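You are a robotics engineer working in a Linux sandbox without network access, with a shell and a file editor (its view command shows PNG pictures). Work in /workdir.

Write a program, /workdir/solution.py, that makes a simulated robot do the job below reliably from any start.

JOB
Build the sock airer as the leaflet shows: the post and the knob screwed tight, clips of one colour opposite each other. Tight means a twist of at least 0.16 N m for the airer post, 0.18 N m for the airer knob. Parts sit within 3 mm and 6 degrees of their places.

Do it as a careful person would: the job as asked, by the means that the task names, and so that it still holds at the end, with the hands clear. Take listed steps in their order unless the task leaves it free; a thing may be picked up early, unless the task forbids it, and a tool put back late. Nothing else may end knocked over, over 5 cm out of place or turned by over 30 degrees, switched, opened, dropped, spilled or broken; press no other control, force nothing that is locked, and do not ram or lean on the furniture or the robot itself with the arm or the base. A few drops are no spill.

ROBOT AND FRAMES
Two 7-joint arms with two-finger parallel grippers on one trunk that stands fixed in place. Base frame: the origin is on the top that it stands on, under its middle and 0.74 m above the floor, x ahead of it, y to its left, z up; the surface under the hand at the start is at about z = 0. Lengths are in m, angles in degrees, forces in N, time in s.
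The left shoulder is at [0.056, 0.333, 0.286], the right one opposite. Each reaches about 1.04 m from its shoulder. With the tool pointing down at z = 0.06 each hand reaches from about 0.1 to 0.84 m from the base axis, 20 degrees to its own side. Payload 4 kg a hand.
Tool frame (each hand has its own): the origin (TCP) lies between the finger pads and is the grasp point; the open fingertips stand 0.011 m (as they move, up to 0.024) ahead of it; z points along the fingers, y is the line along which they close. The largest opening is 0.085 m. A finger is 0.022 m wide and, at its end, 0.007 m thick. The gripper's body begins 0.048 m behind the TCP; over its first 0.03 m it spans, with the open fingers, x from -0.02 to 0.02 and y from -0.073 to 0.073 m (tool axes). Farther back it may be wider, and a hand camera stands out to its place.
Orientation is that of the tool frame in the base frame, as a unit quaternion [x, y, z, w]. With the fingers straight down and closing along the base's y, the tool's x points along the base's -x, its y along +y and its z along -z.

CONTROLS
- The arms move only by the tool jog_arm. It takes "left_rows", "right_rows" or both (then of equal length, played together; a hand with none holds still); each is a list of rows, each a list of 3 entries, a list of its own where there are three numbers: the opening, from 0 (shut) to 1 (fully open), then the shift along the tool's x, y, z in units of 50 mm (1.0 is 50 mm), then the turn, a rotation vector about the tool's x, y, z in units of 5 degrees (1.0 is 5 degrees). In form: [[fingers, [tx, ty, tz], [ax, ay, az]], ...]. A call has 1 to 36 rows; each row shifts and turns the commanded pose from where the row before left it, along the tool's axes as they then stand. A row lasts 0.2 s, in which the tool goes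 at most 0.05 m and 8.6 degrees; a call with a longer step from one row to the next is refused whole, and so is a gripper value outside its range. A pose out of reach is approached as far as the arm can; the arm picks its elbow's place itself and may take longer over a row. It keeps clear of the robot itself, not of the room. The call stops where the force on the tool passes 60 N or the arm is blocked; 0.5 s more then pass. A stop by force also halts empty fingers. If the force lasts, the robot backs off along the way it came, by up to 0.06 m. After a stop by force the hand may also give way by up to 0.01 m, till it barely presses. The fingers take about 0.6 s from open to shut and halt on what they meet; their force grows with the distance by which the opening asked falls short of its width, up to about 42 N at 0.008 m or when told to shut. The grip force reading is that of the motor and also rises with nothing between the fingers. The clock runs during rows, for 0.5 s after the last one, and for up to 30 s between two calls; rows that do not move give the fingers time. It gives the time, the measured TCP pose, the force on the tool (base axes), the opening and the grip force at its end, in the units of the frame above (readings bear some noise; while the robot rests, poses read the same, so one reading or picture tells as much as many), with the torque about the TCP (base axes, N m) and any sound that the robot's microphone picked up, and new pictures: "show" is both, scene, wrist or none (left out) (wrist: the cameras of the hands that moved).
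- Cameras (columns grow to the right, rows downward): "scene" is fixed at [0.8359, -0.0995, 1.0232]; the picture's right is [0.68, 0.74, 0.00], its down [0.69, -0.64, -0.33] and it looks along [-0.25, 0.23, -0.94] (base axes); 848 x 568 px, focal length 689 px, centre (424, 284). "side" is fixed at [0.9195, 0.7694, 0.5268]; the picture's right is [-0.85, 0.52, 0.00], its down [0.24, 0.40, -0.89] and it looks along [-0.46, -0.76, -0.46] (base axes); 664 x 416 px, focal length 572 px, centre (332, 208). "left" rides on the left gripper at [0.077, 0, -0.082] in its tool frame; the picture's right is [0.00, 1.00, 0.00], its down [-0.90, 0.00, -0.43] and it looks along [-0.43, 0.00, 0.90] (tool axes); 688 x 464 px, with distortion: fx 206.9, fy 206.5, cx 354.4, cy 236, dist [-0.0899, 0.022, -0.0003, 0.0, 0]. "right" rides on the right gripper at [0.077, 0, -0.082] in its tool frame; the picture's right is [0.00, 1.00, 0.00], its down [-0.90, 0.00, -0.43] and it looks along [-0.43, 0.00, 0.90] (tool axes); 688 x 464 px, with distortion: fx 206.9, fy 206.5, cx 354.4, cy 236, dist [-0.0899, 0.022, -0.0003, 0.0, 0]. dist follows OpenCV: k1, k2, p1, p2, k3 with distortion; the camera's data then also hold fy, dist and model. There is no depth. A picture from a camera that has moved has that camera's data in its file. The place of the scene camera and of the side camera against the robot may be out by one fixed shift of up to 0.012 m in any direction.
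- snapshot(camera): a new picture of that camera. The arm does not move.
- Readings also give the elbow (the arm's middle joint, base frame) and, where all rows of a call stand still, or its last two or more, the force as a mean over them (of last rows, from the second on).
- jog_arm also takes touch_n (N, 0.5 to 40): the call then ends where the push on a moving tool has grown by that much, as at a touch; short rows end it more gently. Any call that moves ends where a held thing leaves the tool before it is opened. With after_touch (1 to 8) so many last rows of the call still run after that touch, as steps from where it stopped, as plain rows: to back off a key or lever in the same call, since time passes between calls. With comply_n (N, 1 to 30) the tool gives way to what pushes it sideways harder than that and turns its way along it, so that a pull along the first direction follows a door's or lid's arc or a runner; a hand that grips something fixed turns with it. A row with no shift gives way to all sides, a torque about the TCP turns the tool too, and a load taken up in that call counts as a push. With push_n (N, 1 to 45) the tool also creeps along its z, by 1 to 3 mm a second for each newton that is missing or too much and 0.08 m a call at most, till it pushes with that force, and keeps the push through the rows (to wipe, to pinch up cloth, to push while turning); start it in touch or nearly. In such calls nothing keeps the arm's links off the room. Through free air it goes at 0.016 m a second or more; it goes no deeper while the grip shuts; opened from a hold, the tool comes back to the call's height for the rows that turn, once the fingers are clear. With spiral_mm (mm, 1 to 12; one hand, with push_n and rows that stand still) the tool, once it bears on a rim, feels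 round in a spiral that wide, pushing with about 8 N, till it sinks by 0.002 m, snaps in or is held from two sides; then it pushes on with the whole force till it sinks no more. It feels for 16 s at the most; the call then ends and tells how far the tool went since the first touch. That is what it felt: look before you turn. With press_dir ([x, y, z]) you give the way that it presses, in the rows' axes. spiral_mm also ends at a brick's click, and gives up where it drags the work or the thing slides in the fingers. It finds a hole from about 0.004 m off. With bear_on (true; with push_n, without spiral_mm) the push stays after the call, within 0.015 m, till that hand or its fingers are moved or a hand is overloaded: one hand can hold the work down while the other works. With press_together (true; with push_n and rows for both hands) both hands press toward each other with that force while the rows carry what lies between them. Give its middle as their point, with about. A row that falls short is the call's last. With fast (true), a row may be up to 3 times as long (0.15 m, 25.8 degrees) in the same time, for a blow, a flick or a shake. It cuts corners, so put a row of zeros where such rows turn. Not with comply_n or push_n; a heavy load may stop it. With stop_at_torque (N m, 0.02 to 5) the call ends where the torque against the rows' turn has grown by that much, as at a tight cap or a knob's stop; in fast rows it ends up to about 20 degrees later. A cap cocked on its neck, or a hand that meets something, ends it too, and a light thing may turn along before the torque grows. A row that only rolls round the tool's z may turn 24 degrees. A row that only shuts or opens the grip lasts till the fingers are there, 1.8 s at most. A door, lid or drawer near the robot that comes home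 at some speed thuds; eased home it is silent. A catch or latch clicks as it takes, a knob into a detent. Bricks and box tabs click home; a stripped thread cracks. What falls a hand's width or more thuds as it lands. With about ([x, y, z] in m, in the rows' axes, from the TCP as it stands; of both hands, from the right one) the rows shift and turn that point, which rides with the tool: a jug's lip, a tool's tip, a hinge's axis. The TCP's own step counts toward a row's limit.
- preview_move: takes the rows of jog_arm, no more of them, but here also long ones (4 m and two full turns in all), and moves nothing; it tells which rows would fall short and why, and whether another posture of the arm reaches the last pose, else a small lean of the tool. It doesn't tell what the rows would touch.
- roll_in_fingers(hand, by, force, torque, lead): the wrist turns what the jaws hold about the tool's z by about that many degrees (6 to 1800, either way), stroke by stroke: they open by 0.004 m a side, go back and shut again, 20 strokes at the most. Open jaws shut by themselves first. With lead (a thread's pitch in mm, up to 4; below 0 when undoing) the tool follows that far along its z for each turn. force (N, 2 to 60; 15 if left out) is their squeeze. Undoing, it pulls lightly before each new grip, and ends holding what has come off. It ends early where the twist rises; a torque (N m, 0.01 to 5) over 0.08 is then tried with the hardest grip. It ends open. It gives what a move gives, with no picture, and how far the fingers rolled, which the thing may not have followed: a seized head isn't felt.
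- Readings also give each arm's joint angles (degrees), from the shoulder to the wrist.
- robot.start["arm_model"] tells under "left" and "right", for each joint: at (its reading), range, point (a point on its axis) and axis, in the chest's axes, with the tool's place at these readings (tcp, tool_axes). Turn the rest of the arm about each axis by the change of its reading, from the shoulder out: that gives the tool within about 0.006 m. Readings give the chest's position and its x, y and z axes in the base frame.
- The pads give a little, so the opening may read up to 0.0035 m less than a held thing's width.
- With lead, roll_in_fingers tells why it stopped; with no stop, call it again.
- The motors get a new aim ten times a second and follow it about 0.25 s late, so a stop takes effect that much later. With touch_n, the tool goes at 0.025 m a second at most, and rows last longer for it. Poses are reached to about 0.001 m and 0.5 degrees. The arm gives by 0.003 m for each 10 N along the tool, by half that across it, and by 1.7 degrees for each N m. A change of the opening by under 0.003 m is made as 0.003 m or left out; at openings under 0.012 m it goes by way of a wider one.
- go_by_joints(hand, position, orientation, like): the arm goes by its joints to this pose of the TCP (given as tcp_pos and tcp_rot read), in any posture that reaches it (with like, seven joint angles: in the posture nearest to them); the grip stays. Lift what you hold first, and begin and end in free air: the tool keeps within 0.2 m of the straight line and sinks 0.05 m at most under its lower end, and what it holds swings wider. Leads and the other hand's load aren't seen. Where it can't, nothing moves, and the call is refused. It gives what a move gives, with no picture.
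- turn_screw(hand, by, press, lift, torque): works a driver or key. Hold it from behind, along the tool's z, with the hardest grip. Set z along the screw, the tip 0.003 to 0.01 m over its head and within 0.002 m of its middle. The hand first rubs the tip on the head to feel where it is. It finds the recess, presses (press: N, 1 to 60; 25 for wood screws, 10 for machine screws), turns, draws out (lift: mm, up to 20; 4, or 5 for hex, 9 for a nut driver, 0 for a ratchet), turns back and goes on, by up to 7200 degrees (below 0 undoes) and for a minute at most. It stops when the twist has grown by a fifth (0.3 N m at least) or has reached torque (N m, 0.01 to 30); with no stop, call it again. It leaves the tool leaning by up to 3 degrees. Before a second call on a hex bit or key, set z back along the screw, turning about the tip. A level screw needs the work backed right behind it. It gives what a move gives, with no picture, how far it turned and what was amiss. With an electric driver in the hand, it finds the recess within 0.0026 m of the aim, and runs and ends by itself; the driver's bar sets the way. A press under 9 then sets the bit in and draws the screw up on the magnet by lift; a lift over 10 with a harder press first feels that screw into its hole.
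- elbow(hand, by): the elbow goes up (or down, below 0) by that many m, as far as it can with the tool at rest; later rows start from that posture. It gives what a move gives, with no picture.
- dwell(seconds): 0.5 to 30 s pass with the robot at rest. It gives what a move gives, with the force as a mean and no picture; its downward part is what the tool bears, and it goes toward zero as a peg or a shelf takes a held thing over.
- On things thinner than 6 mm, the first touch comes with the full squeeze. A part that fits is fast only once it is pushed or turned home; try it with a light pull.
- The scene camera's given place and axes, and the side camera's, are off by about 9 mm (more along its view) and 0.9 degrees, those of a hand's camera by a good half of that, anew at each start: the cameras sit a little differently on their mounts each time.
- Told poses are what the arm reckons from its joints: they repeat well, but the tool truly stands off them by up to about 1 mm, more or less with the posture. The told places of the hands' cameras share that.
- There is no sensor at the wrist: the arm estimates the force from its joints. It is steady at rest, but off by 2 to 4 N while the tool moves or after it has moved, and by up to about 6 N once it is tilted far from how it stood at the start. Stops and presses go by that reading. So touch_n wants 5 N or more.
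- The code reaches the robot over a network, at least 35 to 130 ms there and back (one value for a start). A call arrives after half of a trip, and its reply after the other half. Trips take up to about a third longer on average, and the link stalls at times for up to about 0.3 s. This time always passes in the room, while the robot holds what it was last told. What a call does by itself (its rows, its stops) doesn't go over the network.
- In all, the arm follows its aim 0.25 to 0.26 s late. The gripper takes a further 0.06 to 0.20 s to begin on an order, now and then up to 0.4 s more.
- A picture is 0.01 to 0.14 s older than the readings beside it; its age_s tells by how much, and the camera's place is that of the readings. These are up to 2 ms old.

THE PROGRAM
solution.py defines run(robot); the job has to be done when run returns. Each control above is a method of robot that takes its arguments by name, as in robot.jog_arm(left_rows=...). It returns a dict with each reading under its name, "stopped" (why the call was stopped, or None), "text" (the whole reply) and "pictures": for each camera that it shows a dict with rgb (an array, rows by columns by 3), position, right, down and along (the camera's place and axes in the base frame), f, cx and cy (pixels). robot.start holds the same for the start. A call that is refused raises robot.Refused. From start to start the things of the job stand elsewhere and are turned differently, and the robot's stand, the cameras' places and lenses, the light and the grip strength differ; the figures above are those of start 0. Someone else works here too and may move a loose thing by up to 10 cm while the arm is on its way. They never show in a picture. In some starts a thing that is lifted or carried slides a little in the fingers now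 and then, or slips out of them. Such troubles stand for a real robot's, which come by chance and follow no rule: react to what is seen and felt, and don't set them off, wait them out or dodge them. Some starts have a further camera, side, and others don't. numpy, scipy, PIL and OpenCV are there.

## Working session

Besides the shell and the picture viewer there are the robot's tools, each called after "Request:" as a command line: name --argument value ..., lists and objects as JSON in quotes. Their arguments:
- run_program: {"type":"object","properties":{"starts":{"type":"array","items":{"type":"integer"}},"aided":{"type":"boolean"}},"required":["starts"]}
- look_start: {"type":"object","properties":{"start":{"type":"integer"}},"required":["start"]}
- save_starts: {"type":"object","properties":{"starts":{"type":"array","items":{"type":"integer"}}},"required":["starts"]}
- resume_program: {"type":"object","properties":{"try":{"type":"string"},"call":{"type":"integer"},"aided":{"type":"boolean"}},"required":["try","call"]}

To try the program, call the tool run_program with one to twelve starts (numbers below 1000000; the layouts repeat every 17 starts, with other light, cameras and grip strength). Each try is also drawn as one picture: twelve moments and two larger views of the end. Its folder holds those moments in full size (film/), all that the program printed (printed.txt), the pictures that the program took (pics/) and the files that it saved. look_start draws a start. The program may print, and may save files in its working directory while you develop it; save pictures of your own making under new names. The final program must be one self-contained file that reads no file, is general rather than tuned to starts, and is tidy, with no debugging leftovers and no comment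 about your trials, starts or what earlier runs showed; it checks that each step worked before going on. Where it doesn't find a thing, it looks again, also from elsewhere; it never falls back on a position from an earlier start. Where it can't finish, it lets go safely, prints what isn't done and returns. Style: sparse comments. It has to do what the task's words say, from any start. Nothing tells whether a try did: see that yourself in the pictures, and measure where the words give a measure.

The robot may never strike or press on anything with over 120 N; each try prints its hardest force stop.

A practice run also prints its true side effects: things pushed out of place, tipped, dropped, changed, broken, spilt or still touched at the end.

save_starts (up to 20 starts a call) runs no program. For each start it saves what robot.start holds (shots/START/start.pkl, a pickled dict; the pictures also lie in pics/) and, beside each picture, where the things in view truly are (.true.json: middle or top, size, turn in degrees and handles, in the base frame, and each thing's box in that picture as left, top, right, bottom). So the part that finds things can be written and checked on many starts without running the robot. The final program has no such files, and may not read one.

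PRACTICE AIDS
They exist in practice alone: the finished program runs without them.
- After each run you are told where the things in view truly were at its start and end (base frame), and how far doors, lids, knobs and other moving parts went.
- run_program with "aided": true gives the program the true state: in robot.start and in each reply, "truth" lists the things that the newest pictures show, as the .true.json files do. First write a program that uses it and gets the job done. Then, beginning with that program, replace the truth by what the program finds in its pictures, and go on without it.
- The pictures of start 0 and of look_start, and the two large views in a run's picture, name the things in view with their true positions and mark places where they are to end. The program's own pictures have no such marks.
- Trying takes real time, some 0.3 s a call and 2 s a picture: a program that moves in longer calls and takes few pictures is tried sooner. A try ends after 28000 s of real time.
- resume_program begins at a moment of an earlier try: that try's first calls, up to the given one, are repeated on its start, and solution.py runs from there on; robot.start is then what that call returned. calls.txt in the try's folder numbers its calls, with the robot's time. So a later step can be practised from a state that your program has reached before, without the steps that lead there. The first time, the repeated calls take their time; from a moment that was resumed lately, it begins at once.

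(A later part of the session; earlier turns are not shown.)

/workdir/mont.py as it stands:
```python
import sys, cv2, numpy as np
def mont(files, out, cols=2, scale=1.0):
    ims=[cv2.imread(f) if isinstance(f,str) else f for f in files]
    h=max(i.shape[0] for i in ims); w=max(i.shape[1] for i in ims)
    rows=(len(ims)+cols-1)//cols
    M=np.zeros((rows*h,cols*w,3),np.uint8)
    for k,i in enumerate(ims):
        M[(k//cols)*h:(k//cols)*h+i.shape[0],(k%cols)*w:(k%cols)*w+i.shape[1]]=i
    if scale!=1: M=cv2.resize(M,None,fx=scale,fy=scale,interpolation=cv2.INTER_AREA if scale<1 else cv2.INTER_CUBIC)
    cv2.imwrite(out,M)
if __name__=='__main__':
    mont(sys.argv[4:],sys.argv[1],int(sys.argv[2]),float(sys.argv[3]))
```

```bash
cd /workdir; cat dv.py; cat lg.sh; cat lay.py; ls runs runs/027_start7 | head -120
```

```text
import sys,pickle,glob,json,time
for _f in sorted(glob.glob('/workdir/src/[a-z]_*.py')): exec(compile(open(_f).read(),_f,'exec'))
from mont import mont
np.set_printoptions(precision=2,suppress=True,linewidth=200)
def snap(run,name,cam,mount=np.zeros(6)):
    r=pickle.load(open(f'/workdir/runs/{run}/snap_{name}.pkl','rb'))
    tool=frame(1000*np.array(r[cam+'_tcp_pos']),Rotation.from_quat(r[cam+'_tcp_rot']).as_matrix())
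    return View(r['pictures'][cam],inv(tool)@camera_pose(r['pictures'][cam]),1000*r[cam+'_width'],mount)
def overlay(v,items,size=440,pad=12,among=()):
    P=np.concatenate([v.pixels(v.edges(s,p,among)[0]) for s,p in items]+[np.zeros((0,2))])
    if not len(P): P=np.array([[0,0],[680,460.]])
    c=(P.min(0)+P.max(0))/2; h=(P.max(0)-P.min(0)).max()/2+pad; k=size/(2*h)
    M=np.array([[k,0,size/2-k*c[0]],[0,k,size/2-k*c[1]]])
    im=np.clip(cv2.warpAffine(v.rgb,M,(size,size),flags=cv2.INTER_CUBIC),0,255).astype(np.uint8)[:,:,::-1].copy()
    for p in P@M[:,:2].T+M[:,2]: cv2.circle(im,(int(p[0]*16),int(p[1]*16)),16,(0,0,255),-1,cv2.LINE_AA,4)
    return im
def merit(shape,pose,V,among=()):
    t=n=0
    for v in V:
        P,N=v.edges(shape,pose,among)
        if not len(P): continue
        f,w,_=v.trace(P,N,1.5); m=((v.pixels(P)-f)*N).sum(1); t+=(w*np.exp(-(m/.5)**2)).sum(); n+=len(P)
    return t/n
def tune(make,x,items,sigma,steps=(1,.5,.25,.12)):
    x=np.array(x,float); items=[list(i) for i in items]
    def f(x):
        s=make(*x); return np.mean([merit(s,fit(s,p,V,sigma)[0] if refit else p,V) for p,V in items])
    for st in steps:
        for rep in range(2):
            for i in items: i[0]=fit(make(*x),i[0],i[1],sigma)[0]
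            refit=False; b=f(x)
            for k in range(len(x)):
                for d in(st,-st):
                    for _ in range(3):
                        y=x.copy(); y[k]+=d; c=f(y)
                        if c>b: x,b=y,c
                        else: break
        print(st,x,round(b,3))
    return x,[i[0] for i in items]
def rundir(n): return glob.glob(f'/workdir/runs/{int(n):03d}_*')[0]
def view(run,n,mount=None):
    d=pickle.load(open(f'{rundir(run)}/v{n:03d}.pkl','rb')); p=d['pic']; p['rgb']=cv2.imdecode(d['jpg'],1)
    v=View(p,d['bracket'] if 'bracket' in d else inv(d['tool'])@camera_pose(p),d['gap'],d['mount'] if mount is None else mount); v.n=n; v.raw=p['rgb']; v.truth=d.get('truth'); return v
def fits(run): return pickle.load(open(f'{rundir(run)}/fits.pkl','rb'))
def show(run,ns,cols=3,size=440,out='view/a.png',pad=25):
    F=fits(run); ims=[]
    for n in ns:
        v=view(run,abs(n)); L={}
        for name,vs,p,s,_ in F:
            if abs(n) in vs and (name not in L or s>=L[name][1]-.06): L[name]=(p,s)
        im=overlay(v,[(globals()[k],p) for k,(p,s) in L.items()] if n>0 else [],size,pad)
        cv2.putText(im,f'{abs(n)} '+' '.join(f'{k} {s:.2f}' for k,(p,s) in L.items()),(4,16),0,.5,(0,255,255),1); ims.append(im)
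    mont(ims,out,cols)
if __name__=='__main__': show(sys.argv[1],[int(a) for a in sys.argv[2:]])
#!/bin/bash
# lg.sh RUN [first call [last call [grep]]] : compact log
f=$(ls -d /workdir/runs/$(printf %03d $1)_*)/log.txt
awk -v a="${2:-0}" -v b="${3:-99999}" '{n=substr($1,2)+0} n>=a && n<=b' $f | sed -E 's/ +/ /g; s/\[ /[/g; s/ \]/]/g; s/jog_arm/j/; s/stopped in row ([0-9]+) \([a-z]+ hand\): the (force|torque)[^;]*;[^[]*/STOP\1 /; s/ tilt 0.00//' | grep -E "${4:-.}" | cut -c1-${5:-230}
import json,pickle,glob,numpy as np
from kin import *
from devlib import down
def truth(k):
    T={}
    for f in sorted(glob.glob(f'/workdir/shots/{k}/pics/*.true.json')):
        for t in json.load(open(f))['things']:
            if 'centre' in t and not any(np.allclose(t['centre'],u['centre']) for u in T.get(t['name'],[])): T.setdefault(t['name'],[]).append(t)
    return T
if __name__=='__main__':
  for k in range(17):
    s=pickle.load(open(f'shots/{k}/start.pkl','rb')); T=truth(k)
    f=A(T['airer foot'][0]['centre']); out=[]
    for h in('left','right'):
        c=Chain(s['arm_model'][h],A(s['chest position'])); P=c.fk(c.at)[2]
        sh=P[1]; out.append(np.hypot(*(f-sh)[:2]))
    L=[np.linalg.norm(P[3]-P[1]),np.linalg.norm(P[5]-P[3]),np.linalg.norm(c.tcp-P[5])]
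    p=T['airer post'][0]; tr=T['airer post tray'][0]
    a=np.radians(p.get('yaw',0)); d=A([np.cos(a),np.sin(a)]); b=np.radians(tr['yaw']); M=A([[np.cos(b),-np.sin(b)],[np.sin(b),np.cos(b)]])
    rel=lambda n:np.round((A(T[n][0]['centre'][:2])-tr['centre'][:2])@M*1000).astype(int)
    print(k,np.round(s['chest position'],3),'foot',f[:2],'dL %.2f dR %.2f'%tuple(out),'tray',tr['centre'][:2],tr['size'][:2],'post',rel('airer post'),round(p.get('yaw',0)-tr['yaw']),'hub',rel('airer hub'),'disc',rel('lock disc'),'knob',rel('airer knob'),'clipy',max(t['centre'][1] for t in T['blue sock clip']))
  print(L,sh)
runs:
002_start0
003_start0
004_start0
005_start0
006_start0
007_start7
008_start7
009_start7
010_start7
011_start7
012_start7
013_start7
014_start7
015_start7
016_start0
017_start0
018_start0
019_start0
020_start0
021_start0
022_start0
023_start0
024_start0
025_start0
026_start0
027_start7
028_start7
029_start7

runs/027_start7:
calls.txt
ck_0.pkl
ck_1.pkl
ck_10.pkl
ck_11.pkl
ck_12.pkl
ck_13.pkl
ck_14.pkl
ck_15.pkl
ck_16.pkl
ck_17.pkl
ck_2.pkl
ck_3.pkl
ck_4.pkl
ck_5.pkl
ck_6.pkl
ck_7.pkl
ck_8.pkl
ck_9.pkl
film
film.png
fits.pkl
log.txt
pics
printed.txt
solution.py
v001.pkl
v002.pkl
v003.pkl
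v004.pkl
v005.pkl
v006.pkl
v007.pkl
v008.pkl
v009.pkl
v010.pkl
v011.pkl
v012.pkl
v013.pkl
v014.pkl
v015.pkl
v016.pkl
v017.pkl
v018.pkl
v019.pkl
v020.pkl
v021.pkl
v022.pkl
v023.pkl
v024.pkl
v025.pkl
v026.pkl
v027.pkl
v028.pkl
v029.pkl
v030.pkl
v031.pkl
v032.pkl
v033.pkl
v034.pkl
v035.pkl
v036.pkl
v037.pkl
v038.pkl
v039.pkl
v040.pkl
v041.pkl
v042.pkl
v043.pkl
v044.pkl
v045.pkl
v046.pkl
v047.pkl
v048.pkl
v049.pkl
v050.pkl
v051.pkl
v052.pkl
v053.pkl
v054.pkl
v055.pkl
v056.pkl
v057.pkl
v058.pkl
v059.pkl
v060.pkl
v061.pkl
v062.pkl
v063.pkl
```

View /workdir/start0/pics/000_scene.png

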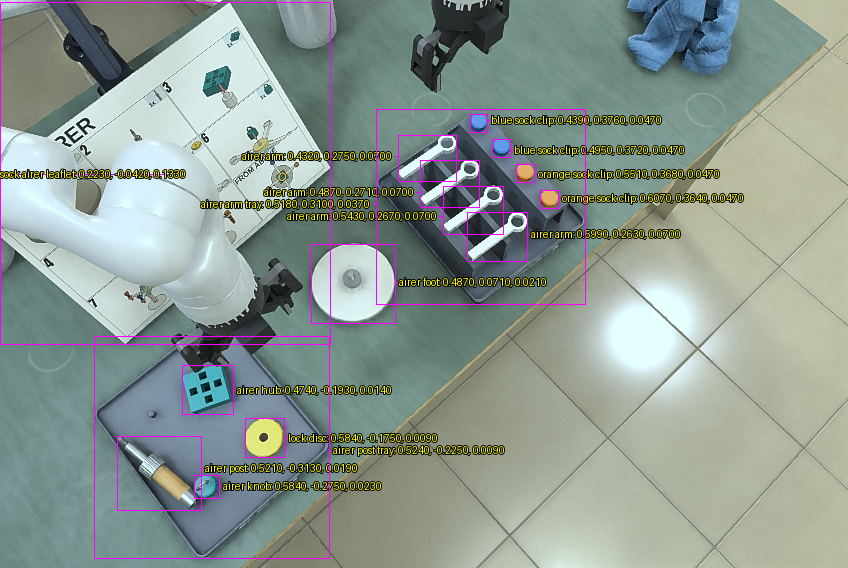

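```bash
cd /workdir; ./lg.sh 29 0 999 . 200 | head -70; echo; ./lg.sh 27 65 86 . 200
```

```text
[78 t196 p0] j r 2 [487.6 14.8 129.5] F [-0.7, -0.9, 1.5] Tz -0.22 w 44.80 q [51 42 22 80 -17 61 -94] 
[79 t200 p0] j r 15 [487.8 14. 140.3] F [0.1, -1.6, 0.7] Tz -0.12 w 44.80 q [36 41 -6 78 4 61 -3] 
[80 t205 p0] j r 21 {'touch_n': 8} [487.5 14.3 126.2] F [0.1, -1.0, 0.2] Tz -0.02 w 44.80 q [36 42 -6 79 4 59 -3] 
[81 t207 p0] j r 4 [487.5 14.4 126.4] F [0.0, -0.8, 0.5] Tz -0.06 w 30.10 q [36 42 -6 79 4 59 -3] 
[82 t208 p0] j r 5 [487.5 14.5 126.4] F [0.6, -1.4, 0.6] Tz 0.20 w 30.10 q [36 42 -4 79 4 59 -6] 
[83 t210 p0] j r 5 [487.5 14.4 126.3] F [0.0, -0.6, 0.6] Tz 0.12 w 30.10 q [37 42 -3 79 2 59 -11] 
[84 t212 p0] j r 5 [487.6 14.5 126.3] F [-0.7, -0.6, -0.5] Tz 0.02 w 29.70 q [38 42 -2 79 2 59 -15] 
[85 t213 p0] j r 5 [487.5 14.4 126.3] F [0.5, -0.4, 0.2] Tz 0.21 w 29.70 q [38 42 -1 79 0 59 -19] 
[85 t213 p0] NOTE 0 [-0.06 0.2 0.12 0.02 0.21] [0.5 -0.4 0.2] [488.9 14.64 126.19]
[86 t213 p0] NOTE [('foot', 64.0, [0.488, 0.015]), ('post', 145.0, [0.488, 0.015])]
[87 t214 p0] j r 2 [487.4 14.4 126.3] F [-0.1, -0.2, -0.3] Tz -0.03 w 43.70 q [38 42 -1 79 0 59 -20] 
[87 t214 p0] NOTE open -0.03 [-0.1 -0.2 -0.3]
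[88 t216 p0] j r 6 {'push_n': 8, 'bear_on': True} [487.6 14.5 123.9] F [-0.2, -0.4, 6.2] Tz 0.07 w 43.70 q [38 42 -1 80 0 58 -20] 
[89 t218 p0] j r 4 {'push_n': 8, 'bear_on': True} [487.9 14.6 123.9] F [-1.2, -2.3, 8.9] Tz 0.03 w 29.70 q [38 42 0 80 1 58 -20] 
[90 t220 p0] j r 5 {'push_n': 8, 'bear_on': True} [487.9 14.5 123.9] F [-0.7, -2.2, 8.5] Tz 0.20 w 29.70 q [39 42 1 80 0 58 -24] 
[91 t221 p0] j r 5 {'push_n': 8, 'bear_on': True} [487.8 14.5 123.8] F [-0.2, -1.7, 8.0] Tz 0.00 w 29.70 q [40 42 2 80 -1 58 -28] 
[92 t223 p0] j r 5 {'push_n': 8, 'bear_on': True} [488. 14.4 123.8] F [-0.7, -0.9, 8.3] Tz 0.08 w 30.10 q [41 42 3 80 -2 58 -32] 
[93 t225 p0] j r 5 {'push_n': 8, 'bear_on': True} [488. 14.4 123.8] F [-0.4, -1.8, 9.0] Tz 0.08 w 30.10 q [41 42 4 80 -3 58 -36] 
[93 t225 p0] NOTE 8 [0.03 0.2 0. 0.08 0.08] [-0.4 -1.8 9.] [489.4 14.15 123.7]
[94 t225 p0] NOTE [('foot', 64.0, [0.488, 0.015]), ('post', 135.0, [0.488, 0.015])]
[95 t226 p0] j r 2 [488.1 14.6 123.8] F [0.0, -1.1, 7.1] Tz -0.10 w 44.10 q [41 42 4 80 -4 58 -36] 
[95 t226 p0] NOTE open -0.10 [0. -1.1 7.1]
[96 t228 p0] j r 6 {'push_n': 15, 'bear_on': True} [488.5 14.8 123.8] F [-3.1, -3.9, 15.1] Tz -0.18 w 44.10 q [41 42 4 80 -4 58 -36] 
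[97 t230 p0] j r 4 {'push_n': 15, 'bear_on': True} [488.6 14.6 123.9] F [-2.7, -3.5, 13.9] Tz -0.27 w 30.10 q [41 42 5 80 -3 58 -37] 
[98 t231 p0] j r 5 {'push_n': 15, 'bear_on': True} [488.7 14.4 123.9] F [-0.9, -2.6, 14.7] Tz 0.26 w 30.10 q [42 42 6 80 -4 58 -41] 
[99 t233 p0] j r 5 {'push_n': 15, 'bear_on': True} [488.9 14.3 123.9] F [-1.0, -3.2, 15.5] Tz 0.24 w 29.70 q [43 42 7 80 -5 58 -44] 
[100 t235 p0] j r 5 {'push_n': 15, 'bear_on': True} [488.8 14.1 123.8] F [-0.1, -3.1, 15.2] Tz 0.47 w 29.70 q [43 42 8 80 -6 58 -48] 
[101 t236 p0] j r 5 {'push_n': 15, 'bear_on': True} [488.6 14.2 123.8] F [-2.3, -4.5, 15.0] Tz 0.16 w 30.10 q [44 42 10 80 -7 58 -53] 
[101 t236 p0] NOTE 15 [-0.27 0.26 0.24 0.47 0.16] [-2.3 -4.5 15.] [489.83 13.49 123.7]
[102 t236 p0] NOTE [('foot', 64.0, [0.488, 0.015]), ('post', 135.0, [0.488, 0.015])]
[103 t238 p0] j r 2 [488.7 14.4 123.7] F [-3.1, -4.4, 15.1] Tz 0.06 w 44.10 q [44 42 10 80 -8 58 -53] 
[103 t238 p0] NOTE open 0.06 [-3.1 -4.4 15.1]
[104 t240 p0] j r 6 {'push_n': 25, 'bear_on': True} [489.2 14.8 123.4] F [-6.2, -6.2, 26.2] Tz -0.05 w 44.10 q [44 42 10 81 -8 57 -53] 
[105 t242 p0] j r 4 {'push_n': 25, 'bear_on': True} [489.1 14. 123.5] F [-5.2, -6.7, 24.2] Tz -0.16 w 30.10 q [44 42 10 80 -7 58 -54] 
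[106 t243 p0] j r 5 {'push_n': 25, 'bear_on': True} [489.3 13.8 123.6] F [-4.0, -6.4, 25.7] Tz 0.28 w 30.10 q [45 42 11 80 -8 58 -57] 
[107 t245 p0] j r 5 {'push_n': 25, 'bear_on': True} [489.1 13.7 123.6] F [-4.9, -6.3, 25.5] Tz 0.27 w 29.70 q [46 42 12 80 -9 58 -62] 
[108 t246 p0] j r 5 {'push_n': 25, 'bear_on': True} [489.3 13.5 123.6] F [-3.6, -6.1, 24.1] Tz 0.38 w 29.70 q [47 42 14 80 -10 58 -66] 
[109 t248 p0] j r 5 {'push_n': 25, 'bear_on': True} [489. 13.5 123.6] F [-2.9, -6.3, 22.9] Tz 0.40 w 29.70 q [47 42 15 80 -11 58 -70] 
[109 t248 p0] NOTE 25 [-0.16 0.28 0.27 0.38 0.4] [-2.9 -6.3 22.9] [489.92 12.42 123.5]
[110 t248 p0] NOTE [('foot', 64.0, [0.488, 0.015]), ('post', 135.0, [0.488, 0.015])]
[111 t249 p0] j r 2 [489.5 14.4 123.6] F [-4.8, -7.0, 23.9] Tz 0.15 w 44.10 q [47 42 15 82 -12 57 -70] 
[111 t249 p0] NOTE open 0.15 [-4.8 -7. 23.9]
[112 t251 p0] j r 6 {'push_n': 42, 'bear_on': True} [490.1 15.1 123.3] F [-10.7, -11.9, 41.8] Tz 0.08 w 44.10 q [47 41 15 83 -12 55 -70] 
[113 t253 p0] j r 4 {'push_n': 42, 'bear_on': True} [489.1 13.7 123.6] F [-9.1, -9.8, 43.0] Tz -0.23 w 30.10 q [47 42 15 80 -12 58 -70] 
[114 t255 p0] j r 5 {'push_n': 42, 'bear_on': True} [489.3 13.4 123.6] F [-9.7, -11.8, 41.6] Tz 0.67 w 30.10 q [48 42 16 80 -12 58 -74] 
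[115 t256 p0] j r 5 {'push_n': 42, 'bear_on': True} [489.1 13.4 123.6] F [-8.8, -11.0, 40.8] Tz 0.58 w 30.10 q [49 42 17 81 -13 59 -78] 
[116 t258 p0] j r 5 {'push_n': 42, 'bear_on': True} [488.8 13.5 123.6] F [-9.2, -11.6, 41.7] Tz 0.57 w 29.70 q [49 42 19 81 -14 59 -82] 
[117 t260 p0] j r 5 {'push_n': 42, 'bear_on': True} [488.7 13.5 123.6] F [-9.4, -11.2, 42.0] Tz 0.84 w 29.70 q [50 43 20 81 -15 59 -86] 
[117 t260 p0] NOTE 42 [-0.23 0.67 0.58 0.57 0.84] [-9.4 -11.2 42.] [489.21 12.18 123.49]
[118 t260 p0] NOTE [('foot', 64.0, [0.488, 0.015]), ('post', 135.0, [0.488, 0.015])]
[119 t261 p0] j r 2 [489.5 14.9 123.7] F [-11.6, -11.1, 41.8] Tz 0.41 w 44.10 q [50 42 20 83 -16 56 -86] 
[119 t261 p0] NOTE open 0.41 [-11.6 -11.1 41.8]

[65 t90 p15] fit POST [15] 0.79 [488.42 14.86 31.25] tilt 0.18 hd 45.00 d [-0.11 0.19 -1.75 0.09 -0.16 0.]
[65 t90 p15] STEP 2 screwing the post tight
[66 t92 p15] j r 3 [486.3 14.4 235.5] F [-0.3, -0.8, -0.4] Tz -0.08 w 44.10 q [68 47 64 70 -41 87 -55] 
[67 t95 p15] j r 12 [427.3 -34.6 243.9] F [0.2, 0.1, 0.7] Tz -0.12 w 44.10 q [68 30 47 87 -22 73 21] 
[69 t96 p16] fit FOOT [16] 1.00 [488.43 14.81 -0.27] hd 0.00 d [-0.21 0.01 -0.27 0. 0. 0.]
[70 t97 p16] j r 2 [427.4 -34.5 243.6] F [0.1, 0.2, 0.7] Tz -0.12 w 44.10 q [68 30 47 87 -22 73 21] 
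[71 t99 p16] j r 4 [487.2 15. 242.7] F [-1.0, -0.1, 0.7] Tz -0.17 w 44.10 q [62 40 45 70 -28 81 20] 
[72 t100 p16] j r 4 [487. 14.8 160.4] F [-0.1, -1.6, 0.0] Tz 0.03 w 44.10 q [62 44 44 78 -31 70 23] 
[73 t103 p16] j r 10 {'touch_n': 7} [487. 14.2 132.5] F [-0.1, -1.6, 1.0] Tz -0.05 w 44.10 q [61 46 42 80 -32 66 24] 
[74 t104 p16] j r 2 [487.6 14.5 133.1] F [1.3, -2.6, 1.3] Tz -0.08 w 29.70 q [61 46 42 80 -32 66 24] 
[75 t168 p16] roll_in_fingers r 0 {'by': 1440, 'force': 20, 'torque': 0.12, 'lead': 1.5} [488.2 14.4 130.1] F [-1.0, -0.3, -0.1] Tz -0.24 w 44.80 q [63 48 47 81 -36 67 -173] 
[76 t194 p16] roll_in_fingers r 0 {'by': 1440, 'force': 20, 'torque': 0.12, 'lead': 1.5} [487.6 14.9 129.5] F [-0.7, -1.0, 1.4] Tz -0.22 w 44.80 q [51 42 22 80 -17 61 -94] the twist at the wrist rose 
[77 t195 p16] j r 2 [487.6 14.9 129.5] F [-0.7, -1.1, 1.6] Tz -0.22 w 44.80 q [51 42 22 80 -17 61 -94] 
[78 t198 p16] j r 14 [486.2 13.1 129.8] F [-1.6, 0.6, 0.3] Tz -0.02 w 44.80 q [36 42 -6 79 5 59 -3] 
[79 t202 p16] j r 17 {'touch_n': 14} [485.4 13.4 123.8] F [-2.1, -1.0, 1.2] Tz -0.14 w 44.80 q [35 42 -6 80 4 58 -3] STOP16 
[80 t204 p16] j r 2 [486.2 13.2 124.4] F [1.7, 0.7, 0.4] Tz 0.14 w 30.10 q [36 42 -6 80 5 59 -3] 
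[81 t211 p16] j r 30 {'stop_at_torque': 0.55} [485. 14.5 124.1] F [-1.6, 2.9, 0.5] Tz 0.10 w 29.70 q [42 42 5 80 -5 58 -41] 
[82 t212 p16] j r 2 [486. 13.5 123.8] F [-1.2, 0.3, 0.4] Tz -0.02 w 44.10 q [42 42 6 80 -5 58 -41] 
[82 t212 p16] NOTE twist 45.11 0.10 -0.02
[83 t214 p16] j r 4 [486.1 12.7 148.7] F [-0.4, -0.5, 1.0] Tz -0.16 w 44.10 q [42 40 6 79 -4 62 -41] 
[84 t215 p16] j r 2 [486.2 13.1 183.8] F [-0.9, 0.1, 0.3] Tz -0.18 w 44.10 q [42 38 6 76 -4 67 -42] 
[86 t216 p17] fit POST [17] 0.79 [488.11 14.45 26.84] tilt 0.12 hd 0.00 d [-0.32 -0.36 -1.16 0.04 0.11 0.]
[86 t216 p17] STEP 3 setting the hub
```

```bash
cd /workdir; ./lg.sh 27 344 400 . 200; cat runs/027_start7/printed.txt | head -40
```

```text
[344 t625 p66] fit KNOB [66] 0.45 [488.07 14.53 160.66] tilt 0.42 hd 80.22 d [0.21 -0.11 -0.34 -0.21 -0.37 0.]
[344 t625 p66] STEP 11 screwing the knob tight
[345 t629 p66] j r 13 [427. -34.8 244.] F [-0.4, 0.4, -0.3] Tz -0.09 w 43.70 q [46 25 11 86 -5 69 5] 
[347 t630 p67] fit DISC [67] 0.91 [487.86 14.85 149.24] hd 7.03 d [-0.01 0.52 0.54 0. 0. -0.]
[348 t631 p67] j r 2 [427. -34.8 244.] F [-0.3, 0.4, -0.3] Tz -0.09 w 43.70 q [46 25 11 86 -5 69 5] 
[349 t633 p67] j r 4 [486.9 14.5 243.8] F [-1.8, -1.3, 0.0] Tz -0.19 w 43.70 q [44 36 10 69 -6 77 5] 
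[350 t634 p67] j r 2 [487.3 14.3 215.5] F [-0.2, -1.4, 0.2] Tz -0.05 w 43.70 q [44 37 10 72 -7 72 5] 
[351 t636 p67] j r 10 {'touch_n': 7} [486.8 14.7 186.8] F [-0.2, 0.0, 0.5] Tz 0.03 w 43.70 q [44 38 10 75 -7 68 5] 
[352 t638 p67] j r 2 [487.7 14.3 187.7] F [1.2, -1.6, 0.2] Tz -0.13 w 30.10 q [44 38 10 75 -7 68 5] 
[353 t701 p67] roll_in_fingers r 0 {'by': 1440, 'force': 20, 'torque': 0.12, 'lead': 1.5} [487.7 14.1 184.2] F [-0.6, -1.0, 0.4] Tz -0.11 w 45.10 q [59 41 38 77 -26 70 -170] 
[354 t729 p67] roll_in_fingers r 0 {'by': 1440, 'force': 20, 'torque': 0.12, 'lead': 1.5} [487.5 14.1 184.1] F [-0.9, -0.2, -0.2] Tz -0.14 w 45.50 q [50 39 22 76 -14 68 -112] the twist at the wrist ro
[355 t730 p67] j r 2 [487.5 14.1 184.1] F [-1.0, -0.2, -0.2] Tz -0.14 w 45.50 q [50 39 22 76 -14 68 -112] 
[356 t731 p67] j r 3 [488.3 13.8 235.6] F [-1.0, -0.4, -0.5] Tz -0.19 w 45.50 q [50 36 22 70 -14 75 -113] 
[357 t735 p67] j r 16 [427. -34.4 244.] F [0.5, -0.5, 0.3] Tz -0.20 w 45.50 q [34 25 -7 86 4 69 -2] 
[359 t736 p68] fit DISC [68] 0.92 [487.65 14.49 148.39] hd 7.03 d [-0.24 -0.33 -0.31 0. 0. -0.]
[360 t738 p68] j r 2 [427. -34.2 243.8] F [0.5, -0.4, 0.3] Tz -0.20 w 24.50 q [34 26 -7 86 4 69 -2] 
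[361 t740 p68] j r 6 [486.8 13.4 242.5] F [-1.0, -1.1, -0.6] Tz -0.13 w 24.50 q [31 37 -16 68 10 77 34] 
[362 t741 p68] j r 2 [486.9 13.5 233.] F [-0.5, -1.2, 0.6] Tz -0.07 w 24.50 q [30 37 -16 69 10 76 34] 
[363 t743 p68] j r 10 {'touch_n': 7} [486.8 13.4 205.6] F [0.1, 0.0, 0.7] Tz -0.08 w 24.50 q [30 38 -16 72 10 71 34] 
[364 t745 p68] j r 2 [487.2 13.3 205.5] F [1.5, -0.2, 0.8] Tz -0.09 w 3.80 q [30 38 -16 72 10 71 34] 
[365 t753 p68] j r 30 {'stop_at_torque': 0.55} [486.7 13.7 205.6] F [0.1, -0.2, -0.3] Tz 0.24 w 8.40 q [36 37 -5 73 3 70 -6] 
[366 t754 p68] j r 2 [486.7 13.7 205.6] F [-0.4, -0.1, -0.5] Tz -0.15 w 22.40 q [36 37 -5 73 3 70 -6] 
[366 t754 p68] NOTE twist 45.26 0.24 -0.15
[367 t756 p68] j r 4 [487.1 13.4 230.5] F [-0.6, -0.7, 0.1] Tz -0.20 w 22.40 q [36 36 -5 70 3 74 -6] 
[368 t757 p68] j r 2 [487.3 13.5 266.1] F [0.2, -0.1, 0.5] Tz -0.13 w 22.40 q [36 35 -5 66 3 80 -6] 
[370 t758 p69] fit KNOB [69] 0.64 [488.13 14.3 156.19] tilt 0.52 hd 7.03 d [0.45 -0.25 -1.81 0.13 0.5 -0.]
[370 t758 p69] STEP 12 finding the eyes
[371 t759 p69] j r 2 [487.1 13.4 280.6] F [-0.8, -0.2, 0.3] Tz -0.17 w 22.40 q [36 35 -5 63 3 82 -6] 
[372 t763 p69] j r 15 [450.7 -488.7 281.7] F [-0.1, 0.0, 0.8] Tz -0.07 w 22.40 q [-8 17 19 91 -5 73 -2] 
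[373 t766 p69] j l 12 [487. 91.3 280.4] F [0.2, 0.7, 0.0] Tz 0.07 w 21.30 q [-1 36 -55 76 29 83 38] 
[374 t767 p69] j l 2 [486.9 91.2 242.6] F [0.2, -1.1, 0.0] Tz 0.02 w 21.30 q [-1 38 -54 81 30 77 36] 
[376 t768 p70] fit CROSS [70] 0.58 [487.83 15.14 -0.23] hd -8.93 d [0.25 0.62 -0.23 0. 0. -15.96]
[376 t768 p70] STEP 13 hanging clip 1
[377 t771 p70] j l 8 [485.3 341.9 241.9] F [0.8, 0.8, -0.1] Tz -0.10 w 21.30 q [-36 28 -51 94 23 69 40] 
[378 t772 p70] j l 2 [485.5 341.5 233.8] F [0.5, 0.2, 0.7] Tz -0.03 w 21.30 q [-36 28 -51 95 23 68 40] 
[380 t773 p71] fit CAP [71] 0.78 [442.47 353.7 7.46] hd 0.00 d [-6.03 2.2 -0.54 0. 0. 0.]
[380 t773 p71] fit CAP [71] 0.95 [498.62 343.81 7.67] hd 0.00 d [-3.13 1.31 -0.33 0. 0. 0.]
[381 t775 p71] j l 5 [499.1 404. 234.1] F [1.0, 1.2, 0.9] Tz 0.05 w 21.30 q [-45 34 -57 91 29 72 73] 
[382 t777 p71] j l 4 [498. 403.7 143.4] F [-0.1, 1.1, 0.0] Tz -0.11 w 21.30 q [-43 40 -53 100 36 59 67] 
[384 t778 p72] fit CAP [72] 0.93 [499.57 342.3 7.75] hd 0.00 d [0.95 -1.51 0.08 0. 0. 0.]
[385 t779 p72] j l 2 [498. 403.9 143.7] F [0.1, 1.2, -0.3] Tz -0.11 w 36.00 q [-43 40 -53 100 36 59 67] 
[386 t780 p72] j l 3 [500.2 342.4 143.3] F [-0.5, 1.6, 0.4] Tz -0.16 w 36.00 q [-34 39 -52 100 36 58 59] 
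[387 t782 p72] j l 2 [499.4 341.8 125.9] F [-0.4, -0.8, 0.5] Tz -0.05 w 36.00 q [-33 40 -50 102 37 56 58] 
[388 t784 p72] j l 10 {'touch_n': 7} [499.8 341.7 97.9] F [0.0, 0.9, 0.7] Tz 0.02 w 36.00 q [-32 43 -48 103 40 52 56] 
[389 t785 p72] j l 2 [499.7 341.9 98.2] F [0.5, 0.9, 0.9] Tz 0.01 w 25.50 q [-32 43 -48 103 40 52 56] 
[390 t787 p72] j l 5 [499.9 342.1 122.8] F [1.1, 0.1, -0.5] Tz -0.07 w 25.50 q [-34 41 -50 102 38 56 58] 
[391 t789 p72] j l 6 [499.5 341.8 178.] F [0.2, 0.3, -0.4] Tz -0.09 w 25.50 q [-36 37 -54 98 33 63 62] 
[392 t790 p72] j l 5 [499.9 340.8 308.3] F [-0.7, 1.1, 0.9] Tz -0.10 w 25.50 q [-38 29 -60 82 25 83 69] 
[393 t794 p72] j l 9 [592.9 75.8 305.8] F [-0.1, 0.5, -1.4] Tz -0.04 w 25.50 q [10 48 -49 45 34 98 50] 
[394 t795 p72] j l 2 [592.8 74.9 306.7] F [0.1, 1.4, -0.8] Tz -0.05 w 25.50 q [10 48 -49 45 34 98 50] 
[396 t797 p73] fit CLIP [73] 0.81 [592.54 75.38 216.71] tilt 0.55 hd 88.16 d [0.02 0.33 0.49 0.62 -0.06 0.03]
[396 t797 p73] fit CLIP [73] 0.87 [592.29 74.33 218.01] tilt 0.72 hd 88.17 d [-1.03 0.55 1.79 0.75 -0.18 0.03]
[396 t797 p73] fit CROSS [73] 0.69 [488.05 15.35 -0.09] hd -9.17 d [0.19 0.24 -0.09 0. 0. -0.23]
[397 t799 p73] j l 4 [589.3 -0.2 306.4] F [0.4, 0.0, 0.2] Tz -0.12 w 25.50 q [21 53 -46 32 36 102 48] 
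[398 t801 p73] j l 6 [589.1 0.2 254.7] F [0.1, 0.3, 0.4] Tz 0.11 w 25.50 q [18 54 -48 43 37 94 44] 
[399 t803 p73] j l 11 {'touch_n': 6} [589.5 0.1 241.] F [-0.6, 1.5, 0.6] Tz -0.10 w 25.50 q [17 54 -48 45 37 92 44] 
[439 t867 p81] NOTE TROUBLE the airer is not where it was
[536 t1035 p98]     jog_arm l 12  [451.4
```

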